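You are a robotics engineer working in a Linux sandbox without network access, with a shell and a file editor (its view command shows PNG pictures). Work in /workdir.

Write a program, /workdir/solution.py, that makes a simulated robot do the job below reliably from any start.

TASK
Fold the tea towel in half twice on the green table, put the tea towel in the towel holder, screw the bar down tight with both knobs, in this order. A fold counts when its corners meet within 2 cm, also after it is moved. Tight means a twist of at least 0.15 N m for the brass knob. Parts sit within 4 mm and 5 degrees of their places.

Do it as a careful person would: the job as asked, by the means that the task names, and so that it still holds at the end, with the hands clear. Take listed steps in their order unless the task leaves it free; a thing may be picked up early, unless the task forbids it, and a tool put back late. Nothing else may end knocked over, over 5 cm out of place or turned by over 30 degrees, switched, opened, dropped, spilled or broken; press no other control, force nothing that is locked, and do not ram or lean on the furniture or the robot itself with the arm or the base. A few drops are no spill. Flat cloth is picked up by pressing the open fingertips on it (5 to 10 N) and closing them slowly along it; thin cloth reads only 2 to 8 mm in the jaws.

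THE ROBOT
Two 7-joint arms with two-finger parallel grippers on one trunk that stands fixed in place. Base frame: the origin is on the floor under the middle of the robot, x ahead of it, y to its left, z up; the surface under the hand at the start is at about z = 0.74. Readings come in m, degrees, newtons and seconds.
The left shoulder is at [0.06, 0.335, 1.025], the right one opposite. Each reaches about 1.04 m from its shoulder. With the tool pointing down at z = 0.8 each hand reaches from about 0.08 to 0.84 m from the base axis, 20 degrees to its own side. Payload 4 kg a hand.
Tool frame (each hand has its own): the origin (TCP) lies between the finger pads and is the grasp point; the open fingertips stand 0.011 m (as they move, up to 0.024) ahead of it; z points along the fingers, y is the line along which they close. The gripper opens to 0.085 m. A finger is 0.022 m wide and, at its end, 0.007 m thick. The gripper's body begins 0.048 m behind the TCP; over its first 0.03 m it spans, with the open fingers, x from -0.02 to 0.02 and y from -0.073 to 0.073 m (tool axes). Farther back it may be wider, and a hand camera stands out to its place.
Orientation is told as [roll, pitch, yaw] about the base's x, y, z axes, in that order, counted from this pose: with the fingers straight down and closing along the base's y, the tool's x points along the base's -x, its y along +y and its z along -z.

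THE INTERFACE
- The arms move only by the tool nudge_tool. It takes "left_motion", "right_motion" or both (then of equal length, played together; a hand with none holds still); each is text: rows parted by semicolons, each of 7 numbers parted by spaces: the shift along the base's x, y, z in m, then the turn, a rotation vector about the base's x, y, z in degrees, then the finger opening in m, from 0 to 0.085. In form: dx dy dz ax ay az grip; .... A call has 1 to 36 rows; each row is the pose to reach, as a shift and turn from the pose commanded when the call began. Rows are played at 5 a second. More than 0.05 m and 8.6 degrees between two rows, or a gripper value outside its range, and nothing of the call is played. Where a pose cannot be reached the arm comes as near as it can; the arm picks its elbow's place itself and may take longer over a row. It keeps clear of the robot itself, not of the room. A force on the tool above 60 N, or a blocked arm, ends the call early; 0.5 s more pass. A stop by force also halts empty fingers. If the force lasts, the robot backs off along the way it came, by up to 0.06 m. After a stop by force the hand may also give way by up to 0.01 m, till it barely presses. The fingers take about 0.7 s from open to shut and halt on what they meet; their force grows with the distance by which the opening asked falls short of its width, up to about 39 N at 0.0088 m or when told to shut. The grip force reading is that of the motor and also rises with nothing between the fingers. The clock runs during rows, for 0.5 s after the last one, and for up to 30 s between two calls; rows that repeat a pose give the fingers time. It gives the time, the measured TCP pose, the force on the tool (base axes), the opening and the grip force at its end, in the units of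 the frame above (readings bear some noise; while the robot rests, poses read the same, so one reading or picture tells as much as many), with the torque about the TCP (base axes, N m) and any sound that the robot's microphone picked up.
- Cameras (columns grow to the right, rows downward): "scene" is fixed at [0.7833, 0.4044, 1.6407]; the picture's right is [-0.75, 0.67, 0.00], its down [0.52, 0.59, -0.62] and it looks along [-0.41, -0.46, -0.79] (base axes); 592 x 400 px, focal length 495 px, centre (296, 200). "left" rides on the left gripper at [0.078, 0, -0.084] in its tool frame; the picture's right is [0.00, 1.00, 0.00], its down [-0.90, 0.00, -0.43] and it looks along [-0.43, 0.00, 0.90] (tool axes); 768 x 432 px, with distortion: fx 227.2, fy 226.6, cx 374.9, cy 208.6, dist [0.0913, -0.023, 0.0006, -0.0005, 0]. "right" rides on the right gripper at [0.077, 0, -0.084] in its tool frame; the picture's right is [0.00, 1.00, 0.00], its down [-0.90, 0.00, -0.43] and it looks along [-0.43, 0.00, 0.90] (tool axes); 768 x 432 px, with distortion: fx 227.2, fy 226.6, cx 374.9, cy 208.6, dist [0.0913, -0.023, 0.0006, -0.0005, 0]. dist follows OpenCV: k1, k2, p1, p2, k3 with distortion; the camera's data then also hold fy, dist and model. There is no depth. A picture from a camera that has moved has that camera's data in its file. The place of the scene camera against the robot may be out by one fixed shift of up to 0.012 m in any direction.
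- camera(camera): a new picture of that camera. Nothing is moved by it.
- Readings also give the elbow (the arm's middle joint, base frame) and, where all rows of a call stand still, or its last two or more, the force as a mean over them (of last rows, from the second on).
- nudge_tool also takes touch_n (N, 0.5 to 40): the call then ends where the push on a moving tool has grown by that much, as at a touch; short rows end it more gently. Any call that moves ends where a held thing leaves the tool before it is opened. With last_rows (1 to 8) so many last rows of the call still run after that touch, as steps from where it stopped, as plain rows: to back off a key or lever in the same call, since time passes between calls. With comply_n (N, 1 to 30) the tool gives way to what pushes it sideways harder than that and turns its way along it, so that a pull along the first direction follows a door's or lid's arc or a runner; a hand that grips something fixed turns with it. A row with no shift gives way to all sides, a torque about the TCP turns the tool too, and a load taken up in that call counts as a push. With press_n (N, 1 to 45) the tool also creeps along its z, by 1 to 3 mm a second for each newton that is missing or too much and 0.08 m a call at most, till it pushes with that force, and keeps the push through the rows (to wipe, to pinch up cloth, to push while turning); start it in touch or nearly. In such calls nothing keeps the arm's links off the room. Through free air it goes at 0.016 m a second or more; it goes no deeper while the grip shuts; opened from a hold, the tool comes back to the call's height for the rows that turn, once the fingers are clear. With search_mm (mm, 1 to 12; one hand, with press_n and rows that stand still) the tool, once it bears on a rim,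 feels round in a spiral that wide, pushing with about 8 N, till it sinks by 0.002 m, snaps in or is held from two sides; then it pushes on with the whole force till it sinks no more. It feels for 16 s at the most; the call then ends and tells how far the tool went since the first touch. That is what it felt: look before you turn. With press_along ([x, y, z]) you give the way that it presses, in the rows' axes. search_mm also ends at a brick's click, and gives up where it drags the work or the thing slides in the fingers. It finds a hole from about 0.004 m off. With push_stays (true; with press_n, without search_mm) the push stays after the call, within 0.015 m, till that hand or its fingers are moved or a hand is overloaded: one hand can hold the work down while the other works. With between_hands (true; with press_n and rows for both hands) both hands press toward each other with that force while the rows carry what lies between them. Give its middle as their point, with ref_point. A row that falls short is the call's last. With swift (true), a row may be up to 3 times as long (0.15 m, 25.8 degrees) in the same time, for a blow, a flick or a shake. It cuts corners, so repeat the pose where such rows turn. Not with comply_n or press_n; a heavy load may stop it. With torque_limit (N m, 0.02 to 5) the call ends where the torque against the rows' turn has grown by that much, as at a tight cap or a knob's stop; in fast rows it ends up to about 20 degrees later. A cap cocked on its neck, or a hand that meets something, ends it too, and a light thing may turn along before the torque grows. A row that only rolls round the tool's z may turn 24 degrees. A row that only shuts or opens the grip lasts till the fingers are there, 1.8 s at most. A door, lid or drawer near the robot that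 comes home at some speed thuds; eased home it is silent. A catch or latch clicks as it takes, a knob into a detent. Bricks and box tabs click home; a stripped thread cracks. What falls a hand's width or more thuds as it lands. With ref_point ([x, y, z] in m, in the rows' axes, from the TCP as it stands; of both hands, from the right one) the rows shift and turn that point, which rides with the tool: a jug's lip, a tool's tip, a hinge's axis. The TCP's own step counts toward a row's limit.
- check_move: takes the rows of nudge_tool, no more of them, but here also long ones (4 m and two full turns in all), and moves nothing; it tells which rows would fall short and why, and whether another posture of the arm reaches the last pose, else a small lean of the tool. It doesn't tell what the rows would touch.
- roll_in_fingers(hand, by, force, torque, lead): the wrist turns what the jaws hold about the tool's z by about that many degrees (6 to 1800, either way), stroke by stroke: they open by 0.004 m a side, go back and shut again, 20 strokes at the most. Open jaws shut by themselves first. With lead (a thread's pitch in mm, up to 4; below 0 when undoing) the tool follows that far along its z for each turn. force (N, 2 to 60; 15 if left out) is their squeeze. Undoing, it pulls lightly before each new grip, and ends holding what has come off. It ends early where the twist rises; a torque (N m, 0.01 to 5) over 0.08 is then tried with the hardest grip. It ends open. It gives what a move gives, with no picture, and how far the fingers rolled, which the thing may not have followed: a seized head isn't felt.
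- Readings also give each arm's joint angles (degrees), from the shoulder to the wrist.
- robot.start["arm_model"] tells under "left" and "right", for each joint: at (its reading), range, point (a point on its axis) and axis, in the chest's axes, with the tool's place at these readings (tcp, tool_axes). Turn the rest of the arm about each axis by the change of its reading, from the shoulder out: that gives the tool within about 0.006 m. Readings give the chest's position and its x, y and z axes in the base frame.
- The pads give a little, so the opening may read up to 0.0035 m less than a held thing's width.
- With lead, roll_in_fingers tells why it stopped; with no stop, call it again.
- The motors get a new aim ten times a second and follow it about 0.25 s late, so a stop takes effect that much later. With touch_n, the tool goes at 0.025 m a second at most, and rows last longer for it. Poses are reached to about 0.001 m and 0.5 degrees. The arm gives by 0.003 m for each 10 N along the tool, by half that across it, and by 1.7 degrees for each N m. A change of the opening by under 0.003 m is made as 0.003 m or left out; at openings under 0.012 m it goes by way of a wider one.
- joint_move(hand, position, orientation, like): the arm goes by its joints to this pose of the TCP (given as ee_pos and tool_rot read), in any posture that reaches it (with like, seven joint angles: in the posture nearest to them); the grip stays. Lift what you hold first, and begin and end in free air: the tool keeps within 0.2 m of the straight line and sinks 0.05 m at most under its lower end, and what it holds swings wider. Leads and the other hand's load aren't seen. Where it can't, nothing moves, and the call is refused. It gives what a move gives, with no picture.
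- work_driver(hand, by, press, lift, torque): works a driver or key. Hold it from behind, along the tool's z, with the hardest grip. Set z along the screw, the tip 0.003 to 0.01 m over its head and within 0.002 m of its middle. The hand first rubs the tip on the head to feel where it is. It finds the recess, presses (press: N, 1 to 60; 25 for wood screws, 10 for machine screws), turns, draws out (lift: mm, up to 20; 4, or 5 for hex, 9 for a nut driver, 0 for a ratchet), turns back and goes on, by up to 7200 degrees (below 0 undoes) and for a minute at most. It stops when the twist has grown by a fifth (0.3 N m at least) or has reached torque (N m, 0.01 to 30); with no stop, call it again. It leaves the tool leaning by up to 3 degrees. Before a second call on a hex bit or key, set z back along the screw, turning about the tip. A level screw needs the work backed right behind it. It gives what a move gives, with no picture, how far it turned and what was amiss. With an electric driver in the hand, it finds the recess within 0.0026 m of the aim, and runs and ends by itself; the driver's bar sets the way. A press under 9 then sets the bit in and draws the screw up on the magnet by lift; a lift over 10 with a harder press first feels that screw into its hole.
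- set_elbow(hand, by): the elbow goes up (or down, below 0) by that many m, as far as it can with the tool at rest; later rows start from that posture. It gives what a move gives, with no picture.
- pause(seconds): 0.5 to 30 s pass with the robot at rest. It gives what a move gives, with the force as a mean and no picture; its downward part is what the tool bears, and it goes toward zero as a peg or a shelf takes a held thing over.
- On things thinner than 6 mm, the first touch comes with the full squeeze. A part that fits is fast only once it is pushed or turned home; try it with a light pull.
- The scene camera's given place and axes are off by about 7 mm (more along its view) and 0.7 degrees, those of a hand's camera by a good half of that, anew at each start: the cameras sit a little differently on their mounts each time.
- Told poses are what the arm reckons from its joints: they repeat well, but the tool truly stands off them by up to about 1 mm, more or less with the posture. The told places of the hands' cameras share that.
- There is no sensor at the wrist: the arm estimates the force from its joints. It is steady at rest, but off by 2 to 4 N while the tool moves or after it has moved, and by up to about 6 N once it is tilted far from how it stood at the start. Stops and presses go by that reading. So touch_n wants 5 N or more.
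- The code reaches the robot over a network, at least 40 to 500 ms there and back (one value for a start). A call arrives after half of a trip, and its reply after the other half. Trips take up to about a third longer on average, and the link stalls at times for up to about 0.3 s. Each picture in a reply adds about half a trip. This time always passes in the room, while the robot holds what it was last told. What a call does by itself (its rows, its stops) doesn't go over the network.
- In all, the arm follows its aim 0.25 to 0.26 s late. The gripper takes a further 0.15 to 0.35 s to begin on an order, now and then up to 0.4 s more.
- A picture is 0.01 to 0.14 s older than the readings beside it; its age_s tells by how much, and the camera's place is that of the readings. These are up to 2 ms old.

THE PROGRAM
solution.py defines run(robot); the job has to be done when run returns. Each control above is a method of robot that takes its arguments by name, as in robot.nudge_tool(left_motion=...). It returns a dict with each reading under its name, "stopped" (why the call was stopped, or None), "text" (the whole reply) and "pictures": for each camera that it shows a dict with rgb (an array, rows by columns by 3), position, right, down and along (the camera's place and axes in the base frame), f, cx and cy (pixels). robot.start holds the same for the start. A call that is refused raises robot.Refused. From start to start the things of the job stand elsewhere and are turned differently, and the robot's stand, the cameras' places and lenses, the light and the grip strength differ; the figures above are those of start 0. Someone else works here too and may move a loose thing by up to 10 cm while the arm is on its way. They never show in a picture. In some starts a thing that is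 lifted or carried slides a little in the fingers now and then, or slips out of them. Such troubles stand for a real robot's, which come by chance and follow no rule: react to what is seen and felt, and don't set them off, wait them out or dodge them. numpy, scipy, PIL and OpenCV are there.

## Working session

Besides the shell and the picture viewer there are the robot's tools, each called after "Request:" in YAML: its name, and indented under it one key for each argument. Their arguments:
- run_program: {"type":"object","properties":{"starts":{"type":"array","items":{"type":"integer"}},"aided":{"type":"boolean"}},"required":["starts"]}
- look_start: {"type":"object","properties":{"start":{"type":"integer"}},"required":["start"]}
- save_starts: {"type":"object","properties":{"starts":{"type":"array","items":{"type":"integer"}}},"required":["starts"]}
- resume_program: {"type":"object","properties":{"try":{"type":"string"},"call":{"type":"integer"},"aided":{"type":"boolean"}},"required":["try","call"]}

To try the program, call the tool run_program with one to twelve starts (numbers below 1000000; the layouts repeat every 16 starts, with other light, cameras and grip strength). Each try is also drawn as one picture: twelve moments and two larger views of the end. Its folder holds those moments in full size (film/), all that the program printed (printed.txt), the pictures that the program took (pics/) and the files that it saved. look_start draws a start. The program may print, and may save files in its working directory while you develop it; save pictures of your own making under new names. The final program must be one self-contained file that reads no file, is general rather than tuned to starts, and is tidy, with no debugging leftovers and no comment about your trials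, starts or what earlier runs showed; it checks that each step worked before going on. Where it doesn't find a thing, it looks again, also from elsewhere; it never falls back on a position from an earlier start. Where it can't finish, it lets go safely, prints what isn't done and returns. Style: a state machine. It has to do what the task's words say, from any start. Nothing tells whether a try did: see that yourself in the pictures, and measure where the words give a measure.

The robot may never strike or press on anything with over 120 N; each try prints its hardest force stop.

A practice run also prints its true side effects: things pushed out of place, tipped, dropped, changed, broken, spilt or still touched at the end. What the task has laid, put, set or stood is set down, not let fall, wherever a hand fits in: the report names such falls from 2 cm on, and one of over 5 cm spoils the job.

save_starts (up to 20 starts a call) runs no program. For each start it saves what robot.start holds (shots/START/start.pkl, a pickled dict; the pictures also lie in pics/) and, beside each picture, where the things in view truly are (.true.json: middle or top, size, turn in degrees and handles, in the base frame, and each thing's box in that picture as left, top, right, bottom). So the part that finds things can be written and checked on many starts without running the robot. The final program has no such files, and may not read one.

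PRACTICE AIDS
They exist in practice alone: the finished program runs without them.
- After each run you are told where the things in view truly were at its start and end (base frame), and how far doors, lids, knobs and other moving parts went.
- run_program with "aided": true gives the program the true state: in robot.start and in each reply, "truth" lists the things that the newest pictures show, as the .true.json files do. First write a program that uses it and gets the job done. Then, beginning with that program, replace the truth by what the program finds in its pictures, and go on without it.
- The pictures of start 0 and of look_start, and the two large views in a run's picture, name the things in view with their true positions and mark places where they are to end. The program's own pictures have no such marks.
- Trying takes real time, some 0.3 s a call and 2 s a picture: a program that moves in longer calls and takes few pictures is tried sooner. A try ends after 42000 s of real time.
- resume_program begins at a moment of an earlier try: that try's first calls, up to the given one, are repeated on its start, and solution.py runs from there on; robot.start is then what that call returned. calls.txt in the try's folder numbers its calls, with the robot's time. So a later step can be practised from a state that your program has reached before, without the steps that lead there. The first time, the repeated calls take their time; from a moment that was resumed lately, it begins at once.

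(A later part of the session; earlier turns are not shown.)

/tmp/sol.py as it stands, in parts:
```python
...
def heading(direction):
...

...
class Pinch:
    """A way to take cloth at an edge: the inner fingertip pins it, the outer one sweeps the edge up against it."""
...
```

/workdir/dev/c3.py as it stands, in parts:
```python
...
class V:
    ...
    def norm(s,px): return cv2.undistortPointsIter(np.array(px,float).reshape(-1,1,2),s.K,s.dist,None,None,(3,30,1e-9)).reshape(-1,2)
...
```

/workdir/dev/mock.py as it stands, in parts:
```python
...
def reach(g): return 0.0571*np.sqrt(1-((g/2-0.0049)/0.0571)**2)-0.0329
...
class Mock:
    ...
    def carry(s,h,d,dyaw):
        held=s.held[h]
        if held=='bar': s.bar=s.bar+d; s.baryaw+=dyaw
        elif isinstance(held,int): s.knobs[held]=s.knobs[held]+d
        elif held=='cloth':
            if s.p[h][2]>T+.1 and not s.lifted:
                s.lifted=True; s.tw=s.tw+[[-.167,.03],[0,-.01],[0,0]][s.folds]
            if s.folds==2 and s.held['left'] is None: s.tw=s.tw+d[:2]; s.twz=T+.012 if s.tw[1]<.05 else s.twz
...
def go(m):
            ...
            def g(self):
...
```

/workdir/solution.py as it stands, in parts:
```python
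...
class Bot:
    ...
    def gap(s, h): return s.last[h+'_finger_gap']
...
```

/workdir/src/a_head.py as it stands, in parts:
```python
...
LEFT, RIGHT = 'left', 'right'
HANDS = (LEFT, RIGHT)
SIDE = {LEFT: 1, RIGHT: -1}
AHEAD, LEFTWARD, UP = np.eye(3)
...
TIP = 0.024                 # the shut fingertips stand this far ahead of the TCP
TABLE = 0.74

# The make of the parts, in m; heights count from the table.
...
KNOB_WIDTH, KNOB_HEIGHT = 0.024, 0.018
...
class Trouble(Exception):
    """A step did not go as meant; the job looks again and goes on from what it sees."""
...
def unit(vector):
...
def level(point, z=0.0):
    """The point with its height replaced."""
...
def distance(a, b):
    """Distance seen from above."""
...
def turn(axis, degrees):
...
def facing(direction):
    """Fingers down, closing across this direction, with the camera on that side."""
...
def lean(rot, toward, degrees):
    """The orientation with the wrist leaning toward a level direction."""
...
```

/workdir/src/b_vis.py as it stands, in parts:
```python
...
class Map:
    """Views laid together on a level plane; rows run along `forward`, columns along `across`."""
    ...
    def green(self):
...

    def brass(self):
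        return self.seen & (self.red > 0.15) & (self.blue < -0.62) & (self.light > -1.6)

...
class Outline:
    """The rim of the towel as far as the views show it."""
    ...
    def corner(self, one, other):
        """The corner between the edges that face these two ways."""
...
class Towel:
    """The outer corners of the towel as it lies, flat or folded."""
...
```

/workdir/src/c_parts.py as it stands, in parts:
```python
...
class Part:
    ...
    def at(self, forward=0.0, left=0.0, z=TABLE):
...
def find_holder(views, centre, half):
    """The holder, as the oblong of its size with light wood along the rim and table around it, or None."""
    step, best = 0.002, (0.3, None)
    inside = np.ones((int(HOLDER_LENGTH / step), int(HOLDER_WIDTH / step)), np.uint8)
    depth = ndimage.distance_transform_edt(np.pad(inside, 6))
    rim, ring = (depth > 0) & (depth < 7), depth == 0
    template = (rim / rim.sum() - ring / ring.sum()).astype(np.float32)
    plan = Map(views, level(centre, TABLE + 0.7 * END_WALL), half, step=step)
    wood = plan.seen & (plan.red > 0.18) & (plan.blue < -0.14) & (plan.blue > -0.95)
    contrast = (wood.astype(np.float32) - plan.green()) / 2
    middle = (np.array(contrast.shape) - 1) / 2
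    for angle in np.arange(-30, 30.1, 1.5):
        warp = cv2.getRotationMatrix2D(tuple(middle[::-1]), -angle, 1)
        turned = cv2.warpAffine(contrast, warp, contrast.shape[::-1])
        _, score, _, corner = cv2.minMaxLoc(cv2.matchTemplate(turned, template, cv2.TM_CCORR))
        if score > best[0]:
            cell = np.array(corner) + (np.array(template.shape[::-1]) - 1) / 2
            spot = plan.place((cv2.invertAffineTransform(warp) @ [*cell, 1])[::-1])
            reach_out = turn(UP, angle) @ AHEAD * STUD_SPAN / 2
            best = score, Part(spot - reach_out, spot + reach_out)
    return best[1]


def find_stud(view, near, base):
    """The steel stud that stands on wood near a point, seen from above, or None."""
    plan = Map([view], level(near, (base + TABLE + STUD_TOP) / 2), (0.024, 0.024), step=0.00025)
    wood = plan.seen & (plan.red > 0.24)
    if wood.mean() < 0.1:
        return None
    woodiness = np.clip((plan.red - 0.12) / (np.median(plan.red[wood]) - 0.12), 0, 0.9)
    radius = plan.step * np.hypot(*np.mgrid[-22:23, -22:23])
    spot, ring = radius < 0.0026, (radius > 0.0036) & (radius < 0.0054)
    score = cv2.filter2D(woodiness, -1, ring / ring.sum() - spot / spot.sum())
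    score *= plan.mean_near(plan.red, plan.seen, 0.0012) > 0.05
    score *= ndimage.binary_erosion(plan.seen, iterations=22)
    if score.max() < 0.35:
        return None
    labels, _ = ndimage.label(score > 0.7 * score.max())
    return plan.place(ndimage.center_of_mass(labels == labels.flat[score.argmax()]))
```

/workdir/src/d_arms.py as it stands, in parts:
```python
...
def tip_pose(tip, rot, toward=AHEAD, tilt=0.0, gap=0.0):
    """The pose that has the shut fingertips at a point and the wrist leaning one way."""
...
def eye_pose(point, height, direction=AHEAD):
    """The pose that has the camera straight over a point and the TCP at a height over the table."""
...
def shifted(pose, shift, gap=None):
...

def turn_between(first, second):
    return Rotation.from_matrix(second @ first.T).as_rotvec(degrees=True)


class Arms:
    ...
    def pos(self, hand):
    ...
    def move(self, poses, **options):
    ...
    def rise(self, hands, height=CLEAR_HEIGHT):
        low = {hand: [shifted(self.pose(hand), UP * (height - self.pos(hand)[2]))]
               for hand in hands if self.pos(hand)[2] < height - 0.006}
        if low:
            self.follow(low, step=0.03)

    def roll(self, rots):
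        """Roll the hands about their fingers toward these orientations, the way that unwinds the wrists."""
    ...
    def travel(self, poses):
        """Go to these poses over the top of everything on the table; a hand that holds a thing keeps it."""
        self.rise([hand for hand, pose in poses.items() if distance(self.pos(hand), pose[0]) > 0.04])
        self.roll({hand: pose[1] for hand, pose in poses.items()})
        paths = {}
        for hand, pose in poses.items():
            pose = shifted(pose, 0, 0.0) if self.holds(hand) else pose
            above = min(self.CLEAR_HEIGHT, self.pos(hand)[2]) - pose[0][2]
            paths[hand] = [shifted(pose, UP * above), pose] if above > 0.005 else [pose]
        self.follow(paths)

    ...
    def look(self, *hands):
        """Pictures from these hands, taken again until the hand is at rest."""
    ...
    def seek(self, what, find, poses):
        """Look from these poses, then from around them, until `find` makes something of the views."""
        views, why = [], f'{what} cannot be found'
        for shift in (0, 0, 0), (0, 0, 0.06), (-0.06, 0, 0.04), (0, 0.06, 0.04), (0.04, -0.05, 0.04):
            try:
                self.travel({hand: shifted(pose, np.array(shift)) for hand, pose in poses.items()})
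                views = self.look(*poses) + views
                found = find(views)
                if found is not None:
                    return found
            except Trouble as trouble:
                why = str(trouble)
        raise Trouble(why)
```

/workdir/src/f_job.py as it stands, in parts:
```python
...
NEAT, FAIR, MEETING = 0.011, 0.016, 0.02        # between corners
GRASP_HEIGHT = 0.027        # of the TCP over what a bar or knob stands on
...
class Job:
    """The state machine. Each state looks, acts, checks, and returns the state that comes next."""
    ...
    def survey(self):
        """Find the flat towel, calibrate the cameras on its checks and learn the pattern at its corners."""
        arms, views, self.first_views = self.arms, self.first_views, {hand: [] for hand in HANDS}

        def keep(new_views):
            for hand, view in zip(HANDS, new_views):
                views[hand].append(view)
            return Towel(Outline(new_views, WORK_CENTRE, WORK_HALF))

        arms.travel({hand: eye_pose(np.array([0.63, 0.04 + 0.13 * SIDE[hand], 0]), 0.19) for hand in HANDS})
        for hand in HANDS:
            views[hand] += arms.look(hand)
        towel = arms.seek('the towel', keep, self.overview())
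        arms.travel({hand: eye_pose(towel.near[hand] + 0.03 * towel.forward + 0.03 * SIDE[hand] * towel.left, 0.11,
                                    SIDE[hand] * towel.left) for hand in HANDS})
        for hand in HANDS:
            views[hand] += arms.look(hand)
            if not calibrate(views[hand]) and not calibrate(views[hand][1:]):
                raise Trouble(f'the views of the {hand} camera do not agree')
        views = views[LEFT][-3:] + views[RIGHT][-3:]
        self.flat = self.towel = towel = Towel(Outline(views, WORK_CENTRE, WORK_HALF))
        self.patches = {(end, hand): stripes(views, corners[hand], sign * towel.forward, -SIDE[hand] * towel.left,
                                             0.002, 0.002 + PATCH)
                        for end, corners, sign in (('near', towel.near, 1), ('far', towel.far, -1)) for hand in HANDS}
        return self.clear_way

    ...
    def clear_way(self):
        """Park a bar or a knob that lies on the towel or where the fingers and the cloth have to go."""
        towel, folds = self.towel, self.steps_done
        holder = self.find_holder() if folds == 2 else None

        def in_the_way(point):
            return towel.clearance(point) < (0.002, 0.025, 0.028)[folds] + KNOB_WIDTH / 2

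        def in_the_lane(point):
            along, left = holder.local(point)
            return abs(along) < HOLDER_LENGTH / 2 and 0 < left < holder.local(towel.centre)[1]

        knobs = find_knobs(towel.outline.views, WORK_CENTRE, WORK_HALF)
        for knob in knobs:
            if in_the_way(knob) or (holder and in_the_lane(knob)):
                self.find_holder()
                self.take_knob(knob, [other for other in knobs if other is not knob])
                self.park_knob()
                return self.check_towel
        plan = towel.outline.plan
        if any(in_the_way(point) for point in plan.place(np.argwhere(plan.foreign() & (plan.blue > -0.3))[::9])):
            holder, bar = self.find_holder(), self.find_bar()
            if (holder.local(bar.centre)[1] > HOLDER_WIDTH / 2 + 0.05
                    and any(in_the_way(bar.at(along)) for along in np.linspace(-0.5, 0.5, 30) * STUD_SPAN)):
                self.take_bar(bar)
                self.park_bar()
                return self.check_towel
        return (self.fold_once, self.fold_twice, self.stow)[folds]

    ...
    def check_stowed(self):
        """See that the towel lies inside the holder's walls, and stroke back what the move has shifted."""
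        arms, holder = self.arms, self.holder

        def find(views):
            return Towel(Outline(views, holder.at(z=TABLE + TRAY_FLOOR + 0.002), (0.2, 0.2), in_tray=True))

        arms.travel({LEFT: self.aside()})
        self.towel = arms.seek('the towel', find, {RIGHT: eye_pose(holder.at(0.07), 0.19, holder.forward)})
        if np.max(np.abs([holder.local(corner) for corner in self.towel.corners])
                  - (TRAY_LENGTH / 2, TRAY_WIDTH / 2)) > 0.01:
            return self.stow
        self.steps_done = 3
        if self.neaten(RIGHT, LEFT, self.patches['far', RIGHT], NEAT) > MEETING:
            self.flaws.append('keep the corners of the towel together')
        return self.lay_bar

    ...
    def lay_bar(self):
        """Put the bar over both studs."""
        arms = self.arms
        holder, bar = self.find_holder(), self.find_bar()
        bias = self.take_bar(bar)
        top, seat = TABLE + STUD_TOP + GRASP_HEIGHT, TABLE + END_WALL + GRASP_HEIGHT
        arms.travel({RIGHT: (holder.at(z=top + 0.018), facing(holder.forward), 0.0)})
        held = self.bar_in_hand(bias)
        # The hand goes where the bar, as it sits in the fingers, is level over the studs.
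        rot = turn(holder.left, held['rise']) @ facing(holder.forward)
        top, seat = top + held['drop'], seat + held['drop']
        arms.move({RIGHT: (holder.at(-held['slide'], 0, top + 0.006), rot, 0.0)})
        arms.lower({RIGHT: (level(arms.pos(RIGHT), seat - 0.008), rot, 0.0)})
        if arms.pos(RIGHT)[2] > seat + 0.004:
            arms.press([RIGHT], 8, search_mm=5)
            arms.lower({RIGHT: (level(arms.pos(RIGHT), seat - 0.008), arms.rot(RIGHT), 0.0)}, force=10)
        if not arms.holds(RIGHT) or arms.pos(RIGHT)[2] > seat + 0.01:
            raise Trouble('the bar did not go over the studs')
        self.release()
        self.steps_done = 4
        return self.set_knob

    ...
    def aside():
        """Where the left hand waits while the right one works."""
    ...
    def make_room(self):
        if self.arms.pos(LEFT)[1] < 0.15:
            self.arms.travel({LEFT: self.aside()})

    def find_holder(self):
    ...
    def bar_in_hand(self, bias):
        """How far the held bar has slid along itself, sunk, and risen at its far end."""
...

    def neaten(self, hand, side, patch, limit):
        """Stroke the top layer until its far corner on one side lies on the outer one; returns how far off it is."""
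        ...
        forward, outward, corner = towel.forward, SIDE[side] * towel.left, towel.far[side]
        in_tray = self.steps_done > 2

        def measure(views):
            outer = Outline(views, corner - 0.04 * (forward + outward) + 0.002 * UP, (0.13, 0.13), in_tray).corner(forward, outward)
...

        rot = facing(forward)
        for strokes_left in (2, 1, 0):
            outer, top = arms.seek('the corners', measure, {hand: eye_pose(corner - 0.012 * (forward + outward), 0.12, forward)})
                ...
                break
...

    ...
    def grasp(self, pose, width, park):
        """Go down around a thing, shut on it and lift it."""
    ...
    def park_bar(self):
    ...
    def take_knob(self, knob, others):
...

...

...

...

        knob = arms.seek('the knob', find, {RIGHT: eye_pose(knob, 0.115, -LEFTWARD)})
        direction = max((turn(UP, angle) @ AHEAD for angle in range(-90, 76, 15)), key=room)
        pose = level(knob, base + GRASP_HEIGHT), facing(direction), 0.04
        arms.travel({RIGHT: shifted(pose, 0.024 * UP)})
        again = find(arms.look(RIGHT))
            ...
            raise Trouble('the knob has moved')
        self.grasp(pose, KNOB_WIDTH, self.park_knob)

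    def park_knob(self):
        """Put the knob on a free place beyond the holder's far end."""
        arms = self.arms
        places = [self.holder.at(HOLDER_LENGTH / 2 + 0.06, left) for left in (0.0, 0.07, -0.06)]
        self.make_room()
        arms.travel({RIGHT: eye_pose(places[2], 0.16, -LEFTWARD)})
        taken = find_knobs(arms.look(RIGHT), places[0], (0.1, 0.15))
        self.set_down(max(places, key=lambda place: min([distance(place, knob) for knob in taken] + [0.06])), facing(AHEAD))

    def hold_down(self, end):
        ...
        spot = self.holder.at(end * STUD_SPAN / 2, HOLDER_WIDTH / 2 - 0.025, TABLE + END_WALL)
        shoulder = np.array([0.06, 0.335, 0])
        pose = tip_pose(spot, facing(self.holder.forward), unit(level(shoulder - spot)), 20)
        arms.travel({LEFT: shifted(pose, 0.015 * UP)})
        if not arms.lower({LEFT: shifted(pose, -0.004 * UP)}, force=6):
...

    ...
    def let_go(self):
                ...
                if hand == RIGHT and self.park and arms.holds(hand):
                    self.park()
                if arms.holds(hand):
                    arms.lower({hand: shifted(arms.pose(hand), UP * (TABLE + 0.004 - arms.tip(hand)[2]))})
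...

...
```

```bash
cd /workdir; python3 - <<'EOF'
p='dev/mock.py'; s=open(p).read()
s=s.replace("[[-.167,.03],[0,-.01],[0,0]]","[[-.167,.03],[0,-.12],[0,0]]")
open(p,'w').write(s)

p='src/a_head.py'; s=open(p).read()
s=s.replace("TABLE = 0.74\n","""SHOULDER = {hand: np.array([0.06, 0.335 * SIDE[hand], 1.025]) for hand in HANDS}
ARM, HAND = 0.725, 0.31     # from the shoulder to the wrist short of full stretch, and from there to the TCP
TABLE = 0.74
""")
open(p,'w').write(s)

p='src/d_arms.py'; s=open(p).read()
s=s.replace('''def turn_between(''','''def overreach(hand, pose):
    """How far the wrist would be beyond its easy reach, and the level direction back to the shoulder."""
    arm = pose[0] - HAND * pose[1][:, 2] - SHOULDER[hand]
    return max(0.0, np.hypot(*arm[:2]) - np.sqrt(ARM ** 2 - arm[2] ** 2)), -unit(level(arm))


def drawn_in(hand, pose):
    """The pose, shifted toward the shoulder until it is in easy reach."""
    beyond, back = overreach(hand, pose)
    return shifted(pose, beyond * back)


def lean_needed(hand, pose):
    """The lean toward the shoulder, in degrees, that brings the pose into easy reach."""
    return float(np.degrees(np.arcsin(min(0.6, overreach(hand, pose)[0] / HAND))))


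def turn_between(''')
s=s.replace('''        low = {hand: [shifted(self.pose(hand), UP * (height - self.pos(hand)[2]))]
''','''        low = {hand: [drawn_in(hand, shifted(self.pose(hand), UP * (height - self.pos(hand)[2])))]
''')
s=s.replace('''        self.roll({hand: pose[1] for hand, pose in poses.items()})
''','''        sideways = self.pos(LEFT)[1] - self.pos(RIGHT)[1]
        if len(poses) == 2 and distance(self.pos(LEFT), self.pos(RIGHT)) < 0.22 and sideways < 0.18:
            self.move({hand: shifted(self.pose(hand), SIDE[hand] * (0.2 - sideways) / 2 * LEFTWARD) for hand in HANDS})
        self.roll({hand: pose[1] for hand, pose in poses.items()})
''')
s=s.replace("paths[hand] = [shifted(pose, UP * above), pose] if above > 0.005 else [pose]","paths[hand] = [drawn_in(hand, shifted(pose, UP * above)), pose] if above > 0.005 else [pose]")
s=s.replace("self.travel({hand: shifted(pose, np.array(shift)) for hand, pose in poses.items()})","self.travel({hand: drawn_in(hand, shifted(pose, np.array(shift))) for hand, pose in poses.items()})")
open(p,'w').write(s)

p='src/f_job.py'; s=open(p).read()
s=s.replace('''        knob = arms.seek('the knob', find, {RIGHT: eye_pose(knob, 0.115, -LEFTWARD)})
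        direction = max((turn(UP, angle) @ AHEAD for angle in range(-90, 76, 15)), key=room)
        pose = level(knob, base + GRASP_HEIGHT), facing(direction), 0.04
''','''        knob = arms.seek('the knob', find, {RIGHT: eye_pose(knob, 0.115)})
        direction = max((turn(UP, angle) @ AHEAD for angle in range(-90, 76, 15)), key=room)
        pose = level(knob, base + GRASP_HEIGHT), facing(direction), 0.04
        tilt, back = lean_needed(RIGHT, pose), overreach(RIGHT, pose)[1]
        if tilt > 1.3:
            pose = pose[0], lean(facing(-back), back, tilt + 4), 0.04
''')
s=s.replace('''        self.grasp(pose, KNOB_WIDTH, self.park_knob)

    def park_knob(self):
        """Put the knob on a free place beyond the holder's far end."""
''','''        self.grasp(pose, KNOB_WIDTH, lambda: self.park_knob(pose[1]))
        if tilt > 1.3:
            raise Trouble('the knob stood too far away to be taken upright')

    def park_knob(self, rot):
        """Put the knob on a free place beyond the holder's far end, with the hand turned as it took it."""
''')
s=s.replace("for knob in taken] + [0.06])), facing(AHEAD))","for knob in taken] + [0.06])), rot)")
s=s.replace('''                self.park_knob()
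                return self.check_towel''','''                self.park()
                return self.check_towel''').replace('''                self.park_bar()
                return self.check_towel''','''                self.park()
                return self.check_towel''')
s=s.replace('''        shoulder = np.array([0.06, 0.335, 0])
        pose = tip_pose(spot, facing(self.holder.forward), unit(level(shoulder - spot)), 20)
''','''        upright = tip_pose(spot, facing(self.holder.forward))
        pose = tip_pose(spot, upright[1], overreach(LEFT, upright)[1], max(20, lean_needed(LEFT, upright) + 6))
''')
s=s.replace("        arms.travel({RIGHT: eye_pose(places[2], 0.16, -LEFTWARD)})","        arms.travel({RIGHT: drawn_in(RIGHT, eye_pose(places[2], 0.16, -LEFTWARD))})")
open(p,'w').write(s)
EOF
cat > dev/mock2.py <<'EOF'
import sys; sys.path.insert(0,'/workdir/dev')
from mock import *
k=int(sys.argv[1]); F=set()
def once(name,cond):
    if cond and name not in F: F.add(name); print('EVENT',name); return True
def h1(s):
    p=s.p['right']
    if once('bar moved', s.now=='lay_bar' and p[2]<.82 and np.hypot(*(p-s.bar)[:2])<.02): s.bar=s.bar+[.03,.04,0]; s.baryaw-=10
    if once('knob far', s.now=='set_knob' and p[2]<.82 and np.hypot(*(p-s.knobs[0])[:2])<.02): s.knobs[0]=s.knobs[0]+[.08,.03,0]
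    if once('knob slips', isinstance(s.held['right'],int) and s.held['right']==1 and p[2]>.84 and p[0]>.7):
        s.knobs[1][2]=T; s.held['right']=None; s.g['right']=0
def h2(s):
    p=s.p['right']
    if once('bar slides', s.held['right']=='bar' and p[2]>.84): s.bar=s.bar+[.008,0,0]
    if once('holder moved', s.held['right']=='bar' and p[1]<-.25): s.holder=s.holder+[.01,-.04]
    if once('cloth slips', s.held['left']=='cloth' and s.folds==1 and p[2]>.8): s.held['left']=None; s.g['left']=0
go([Mock(h1),Mock(h2,bar=(0.56,-0.07,4),knobs=((0.72,-0.06),(0.75,-0.2)))][k])
EOF
(python3 dev/mock2.py 0 > /tmp/m0.txt 2>&1 &) ; python3 dev/mock2.py 1 > /tmp/m1.txt 2>&1; sleep 5; for i in 0 1; do awk '!seen[$0]++' /tmp/m$i.txt | cut -c1-150 | head -60; echo; done
```

```text
>> survey t=0 cpu=12
>> clear_way t=11 cpu=28
>> fold_once t=11 cpu=29
>> check_towel t=35 cpu=41
After step 1 the left corners are 1 mm apart.
After step 1 the right corners are 1 mm apart.
>> clear_way t=44 cpu=51
>> fold_twice t=44 cpu=52
>> check_towel t=70 cpu=62
After step 2 the left corners are 1 mm apart.
>> clear_way t=78 cpu=69
>> stow t=86 cpu=77
>> check_stowed t=118 cpu=86
After step 3 the left corners are 1 mm apart.
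>> lay_bar t=123 cpu=91
EVENT bar moved
lay_bar: the bar has moved
>> lay_bar t=141 cpu=102
>> set_knob t=175 cpu=114
EVENT knob far
set_knob: the knob has moved
>> set_knob t=197 cpu=130
EVENT knob slips
set_knob: the knob did not go onto the stud
>> set_knob t=237 cpu=145
>> tighten_knob t=274 cpu=161
>> set_knob t=491 cpu=161
set_knob: the knob stood too far away to be taken upright
>> set_knob t=527 cpu=180
>> tighten_knob t=563 cpu=199
The job is done.
END t 787.2000000000041 calls 281 [ 0.5152  -0.26482  0.778  ] [array([ 0.65715   , -0.26479   ,  0.79400063]), array([ 0.37323, -0.26482,  0.794  ])]

>> survey t=0 cpu=12
>> clear_way t=11 cpu=28
>> check_towel t=39 cpu=45
>> clear_way t=43 cpu=50
EVENT bar slides
>> check_towel t=73 cpu=63
>> clear_way t=77 cpu=68
>> fold_once t=77 cpu=68
>> check_towel t=102 cpu=77
After step 1 the left corners are 1 mm apart.
After step 1 the right corners are 3 mm apart.
>> clear_way t=110 cpu=89
>> fold_twice t=110 cpu=89
EVENT cloth slips
>> check_towel t=137 cpu=98
After step 1 the right corners are 10 mm apart.
>> clear_way t=148 cpu=106
>> fold_twice t=160 cpu=117
MOCK reach left [ 0.609 -0.141  0.787] 0.74
MOCK reach left [ 0.609 -0.141  0.783] 0.74
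MOCK reach left [ 0.609 -0.141  0.779] 0.739
MOCK reach left [ 0.609 -0.141  0.774] 0.739
MOCK reach left [ 0.609 -0.141  0.77 ] 0.739
MOCK reach left [ 0.609 -0.141  0.765] 0.738
MOCK reach left [ 0.609 -0.141  0.762] 0.738
MOCK reach left [ 0.609 -0.14   0.762] 0.738
MOCK reach left [ 0.609 -0.139  0.762] 0.738
MOCK reach left [ 0.609 -0.139  0.763] 0.738
MOCK reach left [ 0.609 -0.138  0.763] 0.738
MOCK reach left [ 0.609 -0.137  0.763] 0.738
MOCK reach left [ 0.609 -0.136  0.763] 0.738
MOCK reach left [ 0.609 -0.136  0.764] 0.738
MOCK reach left [ 0.609 -0.135  0.764] 0.738
MOCK reach left [ 0.609 -0.134  0.764] 0.738
MOCK reach left [ 0.609 -0.133  0.764] 0.738
MOCK reach left [ 0.609 -0.132  0.764] 0.738
MOCK reach left [ 0.609 -0.132  0.765] 0.738
MOCK reach left [ 0.609 -0.131  0.765] 0.739
MOCK reach left [ 0.609 -0.13   0.765] 0.739
MOCK reach left [ 0.609 -0.129  0.765] 0.74
MOCK reach left [ 0.608 -0.129  0.765] 0.741
MOCK reach left [ 0.608 -0.128  0.765] 0.742
MOCK reach left [ 0.608 -0.127  0.765] 0.743
MOCK reach left [ 0.608 -0.126  0.765] 0.743
MOCK reach left [ 0.608 -0.125  0.766] 0.742
MOCK reach left [ 0.608 -0.124  0.766] 0.742
MOCK reach left [ 0.608 -0.123  0.766] 0.741
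MOCK reach left [ 0.608 -0.122  0.766] 0.741
MOCK reach left [ 0.608 -0.122  0.766] 0.74
MOCK reach left [ 0.609 -0.144  0.832] 0.738
MOCK reach left [ 0.609 -0.149  0.846] 0.743
MOCK reach left [ 0.609 -0.154  0.859] 0.749
MOCK reach left [ 0.609 -0.159  0.873] 0.755
MOCK reach left [ 0.609 -0.164  0.886] 0.761
MOCK reach left [ 0.609 -0.146  0.886] 0.75
MOCK reach left [ 0.609 -0.129  0.886] 0.739
>> check_towel t=188 cpu=126
MOCK hands near {'left': array([0.5535    , 0.04856   , 0.87800366]), 'right': array([ 0.58      , -0.062     ,  0.94999897])}
MOCK hands near {'left': array([0.54688   , 0.01519   , 0.86000366]), 'right': array([ 0.58      , -0.062     ,  0.94999897])}
After step 2 the left corners are 1 mm apart.
```

```bash
cd /workdir; for i in 1; do awk '!seen[$0]++' /tmp/m$i.txt | grep -v "MOCK reach" | cut -c1-150 | tail -32; echo; done; pgrep -fa mock2
```

```text
EVENT cloth slips
>> check_towel t=137 cpu=98
After step 1 the right corners are 10 mm apart.
>> clear_way t=148 cpu=106
>> fold_twice t=160 cpu=117
>> check_towel t=188 cpu=126
MOCK hands near {'left': array([0.5535    , 0.04856   , 0.87800366]), 'right': array([ 0.58      , -0.062     ,  0.94999897])}
MOCK hands near {'left': array([0.54688   , 0.01519   , 0.86000366]), 'right': array([ 0.58      , -0.062     ,  0.94999897])}
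After step 2 the left corners are 1 mm apart.
>> clear_way t=197 cpu=132
MOCK hands near {'left': array([0.53607   , 0.05266   , 0.87333366]), 'right': array([ 0.58      , -0.062     ,  0.94999897])}
>> stow t=213 cpu=148
>> check_stowed t=242 cpu=154
After step 3 the left corners are 1 mm apart.
>> lay_bar t=247 cpu=159
EVENT holder moved
>> set_knob t=278 cpu=174
>> lay_bar t=291 cpu=185
lay_bar: the bar cannot be found
>> lay_bar t=305 cpu=204
>> lay_bar t=319 cpu=219
>> lay_bar t=333 cpu=239
>> lay_bar t=346 cpu=261
>> lay_bar t=360 cpu=283
>> lay_bar t=374 cpu=305
>> lay_bar t=388 cpu=327
>> lay_bar t=402 cpu=349
>> lay_bar t=415 cpu=372
>> lay_bar t=429 cpu=394
>> lay_bar t=443 cpu=416
Not done: lay the bar on; tighten the first knob; tighten the second knob
END t 460.8999999999909 calls 408 [ 0.5153  -0.26485  0.74   ] [array([ 0.72488, -0.26459,  0.74   ]), array([ 0.75, -0.2 ,  0.74])] [ 0.51542 -0.2591
```

```bash
cd /workdir; python3 - <<'EOF'
p='src/b_vis.py'; s=open(p).read()
s=s.replace('''    def brass(self):''','''    def light_wood(self):
        return self.seen & (self.red > 0.18) & (self.blue < -0.14) & (self.blue > -0.95)

    def brass(self):''')
open(p,'w').write(s)

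p='src/c_parts.py'; s=open(p).read()
s=s.replace('''    wood = plan.seen & (plan.red > 0.18) & (plan.blue < -0.14) & (plan.blue > -0.95)
    contrast = (wood.astype(np.float32) - plan.green()) / 2
''','''    contrast = (plan.light_wood().astype(np.float32) - plan.green()) / 2
''')
s=s.replace('''def find_stud(''','''def holder_has_moved(views, holder):
    """Whether wood shows along one of the strips of table that should lie around the holder."""
    half = HOLDER_LENGTH / 2 + 0.02, HOLDER_WIDTH / 2 + 0.02
    wood = Map(views, holder.at(z=TABLE + END_WALL), half, holder.forward, step=0.002).light_wood()
    return max(strip.mean() for strip in (wood[:5], wood[-5:], wood[:, :5], wood[:, -5:])) > 0.35


def find_stud(''')
open(p,'w').write(s)

p='src/f_job.py'; s=open(p).read()
s=s.replace('''            for hand in HANDS:
                self.neaten(hand, hand, self.patches['near', hand], FAIR)
        if self.steps_done == 2 and self.towel.far[LEFT][1] > 0:
            self.neaten(LEFT, LEFT, self.patches['far', RIGHT], FAIR)
''','''            for side in HANDS:
                self.neaten(side, self.patches['near', side], FAIR)
        if self.steps_done == 2:
            self.neaten(LEFT, self.patches['far', RIGHT], FAIR)
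''')
s=s.replace("self.neaten(RIGHT, LEFT, self.patches","self.neaten(LEFT, self.patches")
s=s.replace("def neaten(self, hand, side, patch, limit):","def neaten(self, side, patch, limit):")
s=s.replace('''        in_tray = self.steps_done > 2

''','''        in_tray, rot = self.steps_done > 2, facing(forward)
        hand = LEFT if corner[1] > 0.1 else RIGHT
        if hand == RIGHT:
            self.make_room()

''').replace('''        rot = facing(forward)
        for strokes_left''','''        for strokes_left''')
s=s.replace("if self.arms.pos(LEFT)[1] < 0.15:","if self.arms.pos(LEFT)[1] < 0.15 or self.arms.pos(LEFT)[1] < self.arms.pos(RIGHT)[1] + 0.24:")
s=s.replace('''        arms, holder = self.arms, self.holder

        def find(views):
            return Towel(Outline(views, holder.at(z=TABLE + TRAY_FLOOR + 0.002), (0.2, 0.2), in_tray=True))

        arms.travel({LEFT: self.aside()})
''','''        arms, holder = self.arms, self.find_holder()

        def find(views):
            return Towel(Outline(views, holder.at(z=TABLE + TRAY_FLOOR + 0.002), (0.22, 0.24), in_tray=True))

''')
s=s.replace('''        held = self.bar_in_hand(bias)
''','''        held = self.bar_in_hand(bias)
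        if holder_has_moved(arms.look(LEFT, RIGHT), holder):
            raise Trouble('the holder has moved')
''')
open(p,'w').write(s)
EOF
grep -n "def park_bar" -A4 src/f_job.py; sed -n '/def make_room/,/def find_holder/p' src/f_job.py
```

```text
520:    def park_bar(self):
521-        self.make_room()
522-        self.set_down(self.holder.at(0, HOLDER_WIDTH / 2 + 0.036), facing(self.holder.forward))
523-
524-    def take_knob(self, knob, others):
    def make_room(self):
        if self.arms.pos(LEFT)[1] < 0.15 or self.arms.pos(LEFT)[1] < self.arms.pos(RIGHT)[1] + 0.24:
            self.arms.travel({LEFT: self.aside()})

    def find_holder(self):
```

```bash
cd /workdir; python3 - <<'EOF'
p='src/f_job.py'; s=open(p).read()
s=s.replace("if self.arms.pos(LEFT)[1] < 0.15 or self.arms.pos(LEFT)[1] < self.arms.pos(RIGHT)[1] + 0.24:","if self.arms.pos(LEFT)[1] < 0.2:")
open(p,'w').write(s)
EOF
cat > dev/wrap.py <<'EOF'


# ================= development wrapper (not part of the final program)
import pickle, time, traceback, itertools
STATES = 'survey check_towel clear_way fold_once fold_twice stow check_stowed lay_bar set_knob tighten_knob'.split()
class Stop(BaseException): pass
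def variant(robot):
    T = {(0.4372,0.1425,1.0709):0,(0.5267,0.1335,0.9947):1,(0.5184,0.1629,1.0357):2,(0.5128,0.1804,1.0087):3,(0.5354,0.092,1.008):4,(0.4545,0.0672,1.0749):5,(0.5368,0.0847,0.9867):6,(0.4517,0.0847,1.043):7,(0.4483,0.1018,1.0784):8,(0.44,0.1324,1.0466):9,(0.5344,0.0993,1.003):10,(0.5162,0.1693,1.0172):11,(0.4449,0.1135,1.0445):12,(0.4484,0.1034,1.0747):13,(0.4525,0.0786,1.0308):14}
    return T[min(T, key=lambda k: np.linalg.norm(np.array(k)-robot.start['left_ee_pos']))]
class Proxy:
    def __init__(s, robot):
        s.r, s.Refused, s.start, s.log, s.truth, s.where, s.last = robot, robot.Refused, robot.start, [], {}, '', robot.start
        s.keep('start', {}, robot.start)
    def keep(s, name, kw, out):
        o = {k: v for k, v in out.items() if k not in ('pictures', 'arm_model')}
        o['pictures'] = {c: {**{k: v for k, v in p.items() if k != 'rgb'}, 'png': cv2.imencode('.png', p['rgb'], [cv2.IMWRITE_PNG_COMPRESSION, 1])[1].tobytes()} for c, p in (out.get('pictures') or {}).items() if c != 'scene'}
        s.log.append((name, kw, o, s.where)); s.last = out
        T = out.get('truth')
        if T:
            T = T['things'] if isinstance(T, dict) else T
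            for n in {t['name'] for t in T}: s.truth[n] = [t for t in T if t['name'] == n]
        for ln in out['text'].split('\n'):
            if not (ln.startswith(('left_', 'right_', 'time_s', 'chest')) or 'joints allow' in ln or name in ('start', 'camera') or 'changed by as much' in ln):
                print('   NOTE', len(s.log) - 1, ln[:170])
    def __getattr__(s, name):
        def call(**kw):
            try: out = getattr(s.r, name)(**kw)
            except s.Refused as e:
                s.log.append((name, kw, str(e), s.where)); raise
            s.keep(name, kw, out); return out
        return call
    def cloth(s, tag):
        if 'tea towel' in s.truth:
            t = s.truth['tea towel'][0]; c = np.array(t['own_corners'])
            print('   TRUE', tag, 'c1', c[1].tolist(), 'rel', (1000 * (c[[2, 3, 0]] - c[1])).round().astype(int).tolist(),
                  'max', round(1000 * max(np.linalg.norm(a - b) for a, b in itertools.combinations(c, 2))), 'top', t['top_z'])
    def parts(s):
        print('   PARTS', [(n[:8], t['centre'], t.get('yaw'), t.get('tilt')) for n in s.truth for t in s.truth[n] if 'towel holder' in n or 'bar' in n or 'knob' in n])
def run(robot):
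    P = Proxy(robot); t0 = time.time(); v = variant(robot)
    stop_at = setup(v, P)
    def wrap(f):
        def g(self):
            P.where = f.__name__
            print('>>', f.__name__, 'call', len(P.log) - 1, 't=%.0f real=%.0f' % (P.last['time_s'], time.time() - t0))
            if f.__name__ == stop_at: raise Stop
            try: return f(self)
            finally:
                if f.__name__ in ('fold_once', 'fold_twice', 'stow', 'check_stowed', 'check_towel'): P.cloth(f.__name__)
                if f.__name__ in ('survey', 'check_stowed', 'lay_bar', 'set_knob', 'tighten_knob'): P.parts()
        g.__name__ = f.__name__; return g
    for n in STATES: setattr(Job, n, wrap(getattr(Job, n)))
    take = Pinch.take
    def take2(self, arms, edges, *a):
        try: take(self, arms, edges, *a)
        finally: print('   PINCH', {h: (edges[h][:2].round(4).tolist(), round(1000 * arms.gap(h), 1)) for h in edges})
    Pinch.take = take2
    for n in ('find_holder', 'find_bar', 'find_end', 'bar_in_hand', 'take_bar', 'feel_top', 'bar_is_on', 'find_loose_knobs', 'lift_edge'):
        def w(f):
            def g(self, *a):
                r = f(self, *a); np.set_printoptions(precision=4, suppress=True)
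                print('   SAW', f.__name__, (r.centre, round(heading(r.forward), 2), round(r.span, 4)) if isinstance(r, Part) else r); return r
            return g
        setattr(Job, n, w(getattr(Job, n)))
    try: main(P)
    except Stop: pass
    except Exception: print(traceback.format_exc())
    P.cloth('END'); print('END t=%.0f real=%.0f' % (P.last['time_s'], time.time() - t0))
    pickle.dump(P.log, open('log.pkl', 'wb'))
    print('.' * 10 + ' ' * 2500)
def main(P): Job(P).run()
def setup(v, P): return None
EOF
cat > dev/build.sh <<'EOF'
#!/bin/bash
# build.sh            -> clean program;   build.sh x1.py -> program + wrapper + experiment
cd /workdir
if [ -z "$1" ]; then cat src/[a-f]_*.py > solution.py; else cat src/[a-f]_*.py dev/wrap.py dev/$1 > solution.py; fi
python3 -c "import ast;ast.parse(open('/workdir/solution.py').read())" && wc -l solution.py
EOF
chmod +x dev/build.sh
cat > dev/x1.py <<'EOF'
def main(P):
    job = Job(P)
    if variant(P) % 3 == 2:      # rigid parts only
        def skip(self):
            self.steps_done = 3; return self.lay_bar
        Job.clear_way = skip
    job.run()
def setup(v, P):
    print('variant', v)
    return 'lay_bar' if v % 3 == 1 else None
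EOF
dev/build.sh x1.py; timeout 500 python3 dev/mock.py | awk '!seen[$0]++' | cut -c1-150 | tail -22
```

```text
1478 solution.py
>> survey t=0 cpu=6
>> clear_way t=11 cpu=19
>> fold_once t=11 cpu=19
>> check_towel t=35 cpu=27
After step 1 the left corners are 1 mm apart.
After step 1 the right corners are 1 mm apart.
>> clear_way t=44 cpu=35
>> fold_twice t=44 cpu=35
>> check_towel t=70 cpu=43
After step 2 the left corners are 1 mm apart.
>> clear_way t=78 cpu=49
>> stow t=86 cpu=55
>> check_stowed t=118 cpu=60
After step 3 the left corners are 1 mm apart.
>> lay_bar t=133 cpu=70
>> set_knob t=164 cpu=86
>> tighten_knob t=204 cpu=101
>> set_knob t=421 cpu=101
>> tighten_knob t=457 cpu=116
The job is done.
END t 681.6999999999989 calls 198 [ 0.5153  -0.26497  0.778  ] [array([ 0.37329, -0.26469,  0.794  ]), array([ 0.65725   , -0.2649    ,  0.79400063])]
```

```bash
cd /workdir; cat > dev/x1.py <<'EOF'
def main(P):
    job = Job(P)
    if variant(P) % 3 == 2:      # rigid parts only
        def skip(self):
            self.steps_done = 3; return self.lay_bar
        Job.clear_way = skip
        tighten = Job.tighten_knob
        def tighten_knob(self):
            if len(self.knobs_on) == 2: raise Stop
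            return tighten(self)
        Job.tighten_knob = tighten_knob
    Job.MOST_TROUBLES = 3
    job.run()
def setup(v, P):
    print('variant', v)
    return 'lay_bar' if v % 3 != 2 else None
EOF
dev/build.sh x1.py
```

```text
1484 solution.py
```

Request:
run_program:
  starts: [0,1,2,3,4,5,6,7,8,9,10,11]
  aided: true

```text
start 0: the program crashed; ended at 7 s after 3 calls; force stops 0; side effects: none; picture: runs/015_start0/film.png
truly, at the start (base frame, m): tea towel middle [0.585, 0.08, 0.741], its own corners [[0.802, -0.074, 0.741], [0.804, 0.237, 0.741], [0.366, 0.238, 0.741], [0.367, -0.077, 0.742]], 99% lying open; green table top [0.675, 0.29, 0.74], turned 90.0 degrees; towel holder top [0.515, -0.265, 0.748], turned -180.0 degrees; holder bar middle [0.5, -0.097, 0.748], turned -179.0 degrees; brass knob middle [0.718, -0.122, 0.749], turned 95.0 degrees; brass knob middle [0.749, -0.182, 0.749], turned 97.0 degrees; towel holder middle [0.515, -0.265, 0.772], turned -180.0 degrees
truly, at the end (base frame, m): tea towel middle [0.585, 0.08, 0.741], its own corners [[0.802, -0.074, 0.741], [0.804, 0.237, 0.741], [0.366, 0.238, 0.741], [0.367, -0.077, 0.742]], 99% lying open; green table top [0.675, 0.29, 0.74], turned 90.0 degrees; towel holder top [0.515, -0.265, 0.748], turned -180.0 degrees; holder bar middle [0.5, -0.097, 0.748], turned -179.0 degrees; brass knob middle [0.718, -0.122, 0.749], turned 95.0 degrees; brass knob middle [0.749, -0.182, 0.749], turned 97.0 degrees; towel holder middle [0.515, -0.265, 0.772], turned -180.0 degrees; yellow t-shirt middle [0.601, 0.53, 0.742], its own corners (two of the hem, then the upper outer ends) [[0.369, 0.364, 0.742], [0.369, 0.697, 0.742], [0.716, 0.783, 0.743],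 [0.716, 0.278, 0.743]], the middle of its top edge [0.804, 0.53, 0.742], 100% lying open
variant 0
>> survey call 0 t=0 real=0
Traceback (most recent call last):
  File "solution.py", line 1443, in g
    try: return f(self)
                ~^^^^^^
  File "solution.py", line 854, in survey
    views[hand] += arms.look(hand)
                   ~~~~~~~~~^^^^^^
  File "solution.py", line 681, in look
    if (np.linalg.norm(self.pos(hand) - before[0]) < 0.0006
                       ~~~~~~~~^^^^^^
  File "solution.py", line 565, in pos
    return np.array(self.state[hand + '_ee_pos'], float)
                    ~~~~~~~~~~^^^^^^^^^^^^^^^^^^
KeyError: 'left_ee_pos'

During handling of the above exception, another exception occurred:

Traceback (most recent call last):
  File "solution.py", line 1461, in run
    try: main(P)
         ~~~~^^^
  File "solution.py", line 1481, in main
    job.run()
    ~~~~~~~^^
  File "solution.py", line 829, in run
    state = state()
  File "solution.py", line 1446, in g
    if f.__name__ in ('survey', 'check_stowed', 'lay_bar', 'set_knob', 'tighten_knob'): P.parts()
                                                                                        ~~~~~~~^^
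  File "solution.py", line 1434, in parts
    print('   PARTS', [(n[:8], t['centre'], t.get('yaw'), t.get('tilt')) for n in s.truth for t in s.truth[n] if 'towel holder' in n or 'bar' in n or 'knob' in n])
                               ~^^^^^^^^^^
KeyError: 'centre'

   TRUE END c1 [0.804, 0.237, 0.741] rel [[-438, 1, 0], [-437, -314, 1], [-2, -311, 0]] max 538 top 0.753
Traceback (most recent call last):
  File "solution.py", line 1464, in run
    P.cloth('END'); print('END t=%.0f real=%.0f' % (P.last['time_s'], time.time() - t0))
                                                    ~~~~~~^^^^^^^^^^
KeyError: 'time_s'

start 1: the program crashed; ended at 7 s after 3 calls; force stops 0; side effects: none; picture: runs/015_start1/film.png
truly, at the start (base frame, m): tea towel middle [0.585, 0.08, 0.741], its own corners [[0.802, -0.074, 0.741], [0.804, 0.237, 0.741], [0.366, 0.238, 0.741], [0.367, -0.077, 0.742]], 99% lying open; green table top [0.675, 0.29, 0.74], turned 90.0 degrees; towel holder top [0.515, -0.265, 0.748], turned -180.0 degrees; holder bar middle [0.517, -0.117, 0.748], turned 177.0 degrees; brass knob middle [0.743, -0.156, 0.749], turned 117.0 degrees; brass knob middle [0.714, -0.248, 0.749], turned 73.0 degrees; towel holder middle [0.515, -0.265, 0.772], turned -180.0 degrees
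truly, at the end (base frame, m): tea towel middle [0.585, 0.08, 0.741], its own corners [[0.802, -0.074, 0.741], [0.804, 0.237, 0.741], [0.366, 0.238, 0.741], [0.367, -0.077, 0.742]], 99% lying open; green table top [0.675, 0.29, 0.74], turned 90.0 degrees; towel holder top [0.515, -0.265, 0.748], turned -180.0 degrees; holder bar middle [0.517, -0.117, 0.748], turned 177.0 degrees; brass knob middle [0.743, -0.156, 0.749], turned 117.0 degrees; brass knob middle [0.714, -0.248, 0.749], turned 73.0 degrees; towel holder middle [0.515, -0.265, 0.772], turned -180.0 degrees; yellow t-shirt middle [0.601, 0.53, 0.742], its own corners (two of the hem, then the upper outer ends) [[0.369, 0.364, 0.742], [0.369, 0.697, 0.742], [0.716, 0.783, 0.743], [0.716, 0.278, 0.743]], the middle of its top edge [0.804, 0.53, 0.742], 100% lying open
variant 1
>> survey call 0 t=0 real=0
Traceback (most recent call last):
  File "solution.py", line 1443, in g
    try: return f(self)
                ~^^^^^^
  File "solution.py", line 854, in survey
    views[hand] += arms.look(hand)
                   ~~~~~~~~~^^^^^^
  File "solution.py", line 681, in look
    if (np.linalg.norm(self.pos(hand) - before[0]) < 0.0006
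                       ~~~~~~~~^^^^^^
  File "solution.py", line 565, in pos
    return np.array(self.state[hand + '_ee_pos'], float)
                    ~~~~~~~~~~^^^^^^^^^^^^^^^^^^
KeyError: 'left_ee_pos'

During handling of the above exception, another exception occurred:

Traceback (most recent call last):
  File "solution.py", line 1461, in run
    try: main(P)
         ~~~~^^^
  File "solution.py", line 1481, in main
    job.run()
    ~~~~~~~^^
  File "solution.py", line 829, in run
    state = state()
  File "solution.py", line 1446, in g
    if f.__name__ in ('survey', 'check_stowed', 'lay_bar', 'set_knob', 'tighten_knob'): P.parts()
                                                                                        ~~~~~~~^^
  File "solution.py", line 1434, in parts
    print('   PARTS', [(n[:8], t['centre'], t.get('yaw'), t.get('tilt')) for n in s.truth for t in s.truth[n] if 'towel holder' in n or 'bar' in n or 'knob' in n])
                               ~^^^^^^^^^^
KeyError: 'centre'

   TRUE END c1 [0.804, 0.237, 0.741] rel [[-438, 1, 0], [-437, -314, 1], [-2, -311, 0]] max 538 top 0.753
Traceback (most recent call last):
  File "solution.py", line 1464, in run
    P.cloth('END'); print('END t=%.0f real=%.0f' % (P.last['time_s'], time.time() - t0))
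                                                    ~~~~~~^^^^^^^^^^
KeyError: 'time_s'

start 2: the program crashed; ended at 6 s after 3 calls; force stops 0; side effects: none; picture: runs/015_start2/film.png
truly, at the start (base frame, m): tea towel middle [0.585, 0.08, 0.741], its own corners [[0.802, -0.074, 0.741], [0.804, 0.237, 0.741], [0.366, 0.238, 0.741], [0.367, -0.077, 0.742]], 99% lying open; green table top [0.675, 0.29, 0.74], turned 90.0 degrees; towel holder top [0.515, -0.265, 0.748], turned -180.0 degrees; holder bar middle [0.543, -0.095, 0.748], turned -180.0 degrees; brass knob middle [0.77, -0.172, 0.749], turned 67.0 degrees; brass knob middle [0.745, -0.125, 0.749], turned 75.0 degrees; towel holder middle [0.515, -0.265, 0.772], turned -180.0 degrees
truly, at the end (base frame, m): tea towel middle [0.585, 0.08, 0.741], its own corners [[0.802, -0.074, 0.741], [0.804, 0.237, 0.741], [0.366, 0.238, 0.741], [0.367, -0.077, 0.742]], 99% lying open; green table top [0.675, 0.29, 0.74], turned 90.0 degrees; towel holder top [0.515, -0.265, 0.748], turned -180.0 degrees; holder bar middle [0.543, -0.095, 0.748], turned -180.0 degrees; brass knob middle [0.77, -0.172, 0.749], turned 67.0 degrees; brass knob middle [0.745, -0.125, 0.749], turned 75.0 degrees; towel holder middle [0.515, -0.265, 0.772], turned -180.0 degrees; yellow t-shirt middle [0.601, 0.53, 0.742], its own corners (two of the hem, then the upper outer ends) [[0.369, 0.364, 0.742], [0.369, 0.697, 0.742], [0.716, 0.783, 0.743], [0.716, 0.278, 0.743]], the middle of its top edge [0.804, 0.53, 0.742], 100% lying open
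variant 2
>> survey call 0 t=0 real=0
Traceback (most recent call last):
  File "solution.py", line 1443, in g
    try: return f(self)
                ~^^^^^^
  File "solution.py", line 854, in survey
    views[hand] += arms.look(hand)
                   ~~~~~~~~~^^^^^^
  File "solution.py", line 681, in look
    if (np.linalg.norm(self.pos(hand) - before[0]) < 0.0006
                       ~~~~~~~~^^^^^^
  File "solution.py", line 565, in pos
    return np.array(self.state[hand + '_ee_pos'], float)
                    ~~~~~~~~~~^^^^^^^^^^^^^^^^^^
KeyError: 'left_ee_pos'

During handling of the above exception, another exception occurred:

Traceback (most recent call last):
  File "solution.py", line 1461, in run
    try: main(P)
         ~~~~^^^
  File "solution.py", line 1481, in main
    job.run()
    ~~~~~~~^^
  File "solution.py", line 829, in run
    state = state()
  File "solution.py", line 1446, in g
    if f.__name__ in ('survey', 'check_stowed', 'lay_bar', 'set_knob', 'tighten_knob'): P.parts()
                                                                                        ~~~~~~~^^
  File "solution.py", line 1434, in parts
    print('   PARTS', [(n[:8], t['centre'], t.get('yaw'), t.get('tilt')) for n in s.truth for t in s.truth[n] if 'towel holder' in n or 'bar' in n or 'knob' in n])
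                               ~^^^^^^^^^^
KeyError: 'centre'

   TRUE END c1 [0.804, 0.237, 0.741] rel [[-438, 1, 0], [-437, -314, 1], [-2, -311, 0]] max 538 top 0.753
Traceback (most recent call last):
  File "solution.py", line 1464, in run
    P.cloth('END'); print('END t=%.0f real=%.0f' % (P.last['time_s'], time.time() - t0))
                                                    ~~~~~~^^^^^^^^^^
KeyError: 'time_s'

start 3: the program crashed; ended at 6 s after 3 calls; force stops 0; side effects: none; picture: runs/015_start3/film.png
truly, at the start (base frame, m): tea towel middle [0.585, 0.08, 0.741], its own corners [[0.802, -0.074, 0.741], [0.804, 0.237, 0.741], [0.366, 0.238, 0.741], [0.367, -0.077, 0.742]], 99% lying open; green table top [0.675, 0.29, 0.74], turned 90.0 degrees; towel holder top [0.515, -0.265, 0.748], turned -180.0 degrees; holder bar middle [0.512, -0.113, 0.748], turned 174.0 degrees; brass knob middle [0.746, -0.096, 0.749], turned 69.0 degrees; brass knob middle [0.712, -0.143, 0.749], turned 83.0 degrees; towel holder middle [0.515, -0.265, 0.772], turned -180.0 degrees; yellow t-shirt middle [0.601, 0.53, 0.742], its own corners (two of the hem, then the upper outer ends) [[0.369, 0.364, 0.742], [0.369, 0.697, 0.742], [0.716, 0.783, 0.743], [0.716, 0.278, 0.743]], the middle of its top edge [0.804, 0.53, 0.742], 100% lying open
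truly, at the end (base frame, m): tea towel middle [0.585, 0.08, 0.741], its own corners [[0.802, -0.074, 0.741], [0.804, 0.237, 0.741], [0.366, 0.238, 0.741], [0.367, -0.077, 0.742]], 99% lying open; green table top [0.675, 0.29, 0.74], turned 90.0 degrees; towel holder top [0.515, -0.265, 0.748], turned -180.0 degrees; holder bar middle [0.512, -0.113, 0.748], turned 174.0 degrees; brass knob middle [0.746, -0.096, 0.749], turned 69.0 degrees; brass knob middle [0.712, -0.143, 0.749], turned 83.0 degrees; towel holder middle [0.515, -0.265, 0.772], turned -180.0 degrees; yellow t-shirt middle [0.601, 0.53, 0.742], its own corners (two of the hem, then the upper outer ends) [[0.369, 0.364, 0.742], [0.369, 0.697, 0.742], [0.716, 0.783, 0.743], [0.716, 0.278, 0.743]], the middle of its top edge [0.804, 0.53, 0.742], 100% lying open
variant 3
>> survey call 0 t=0 real=0
Traceback (most recent call last):
  File "solution.py", line 1443, in g
    try: return f(self)
                ~^^^^^^
  File "solution.py", line 854, in survey
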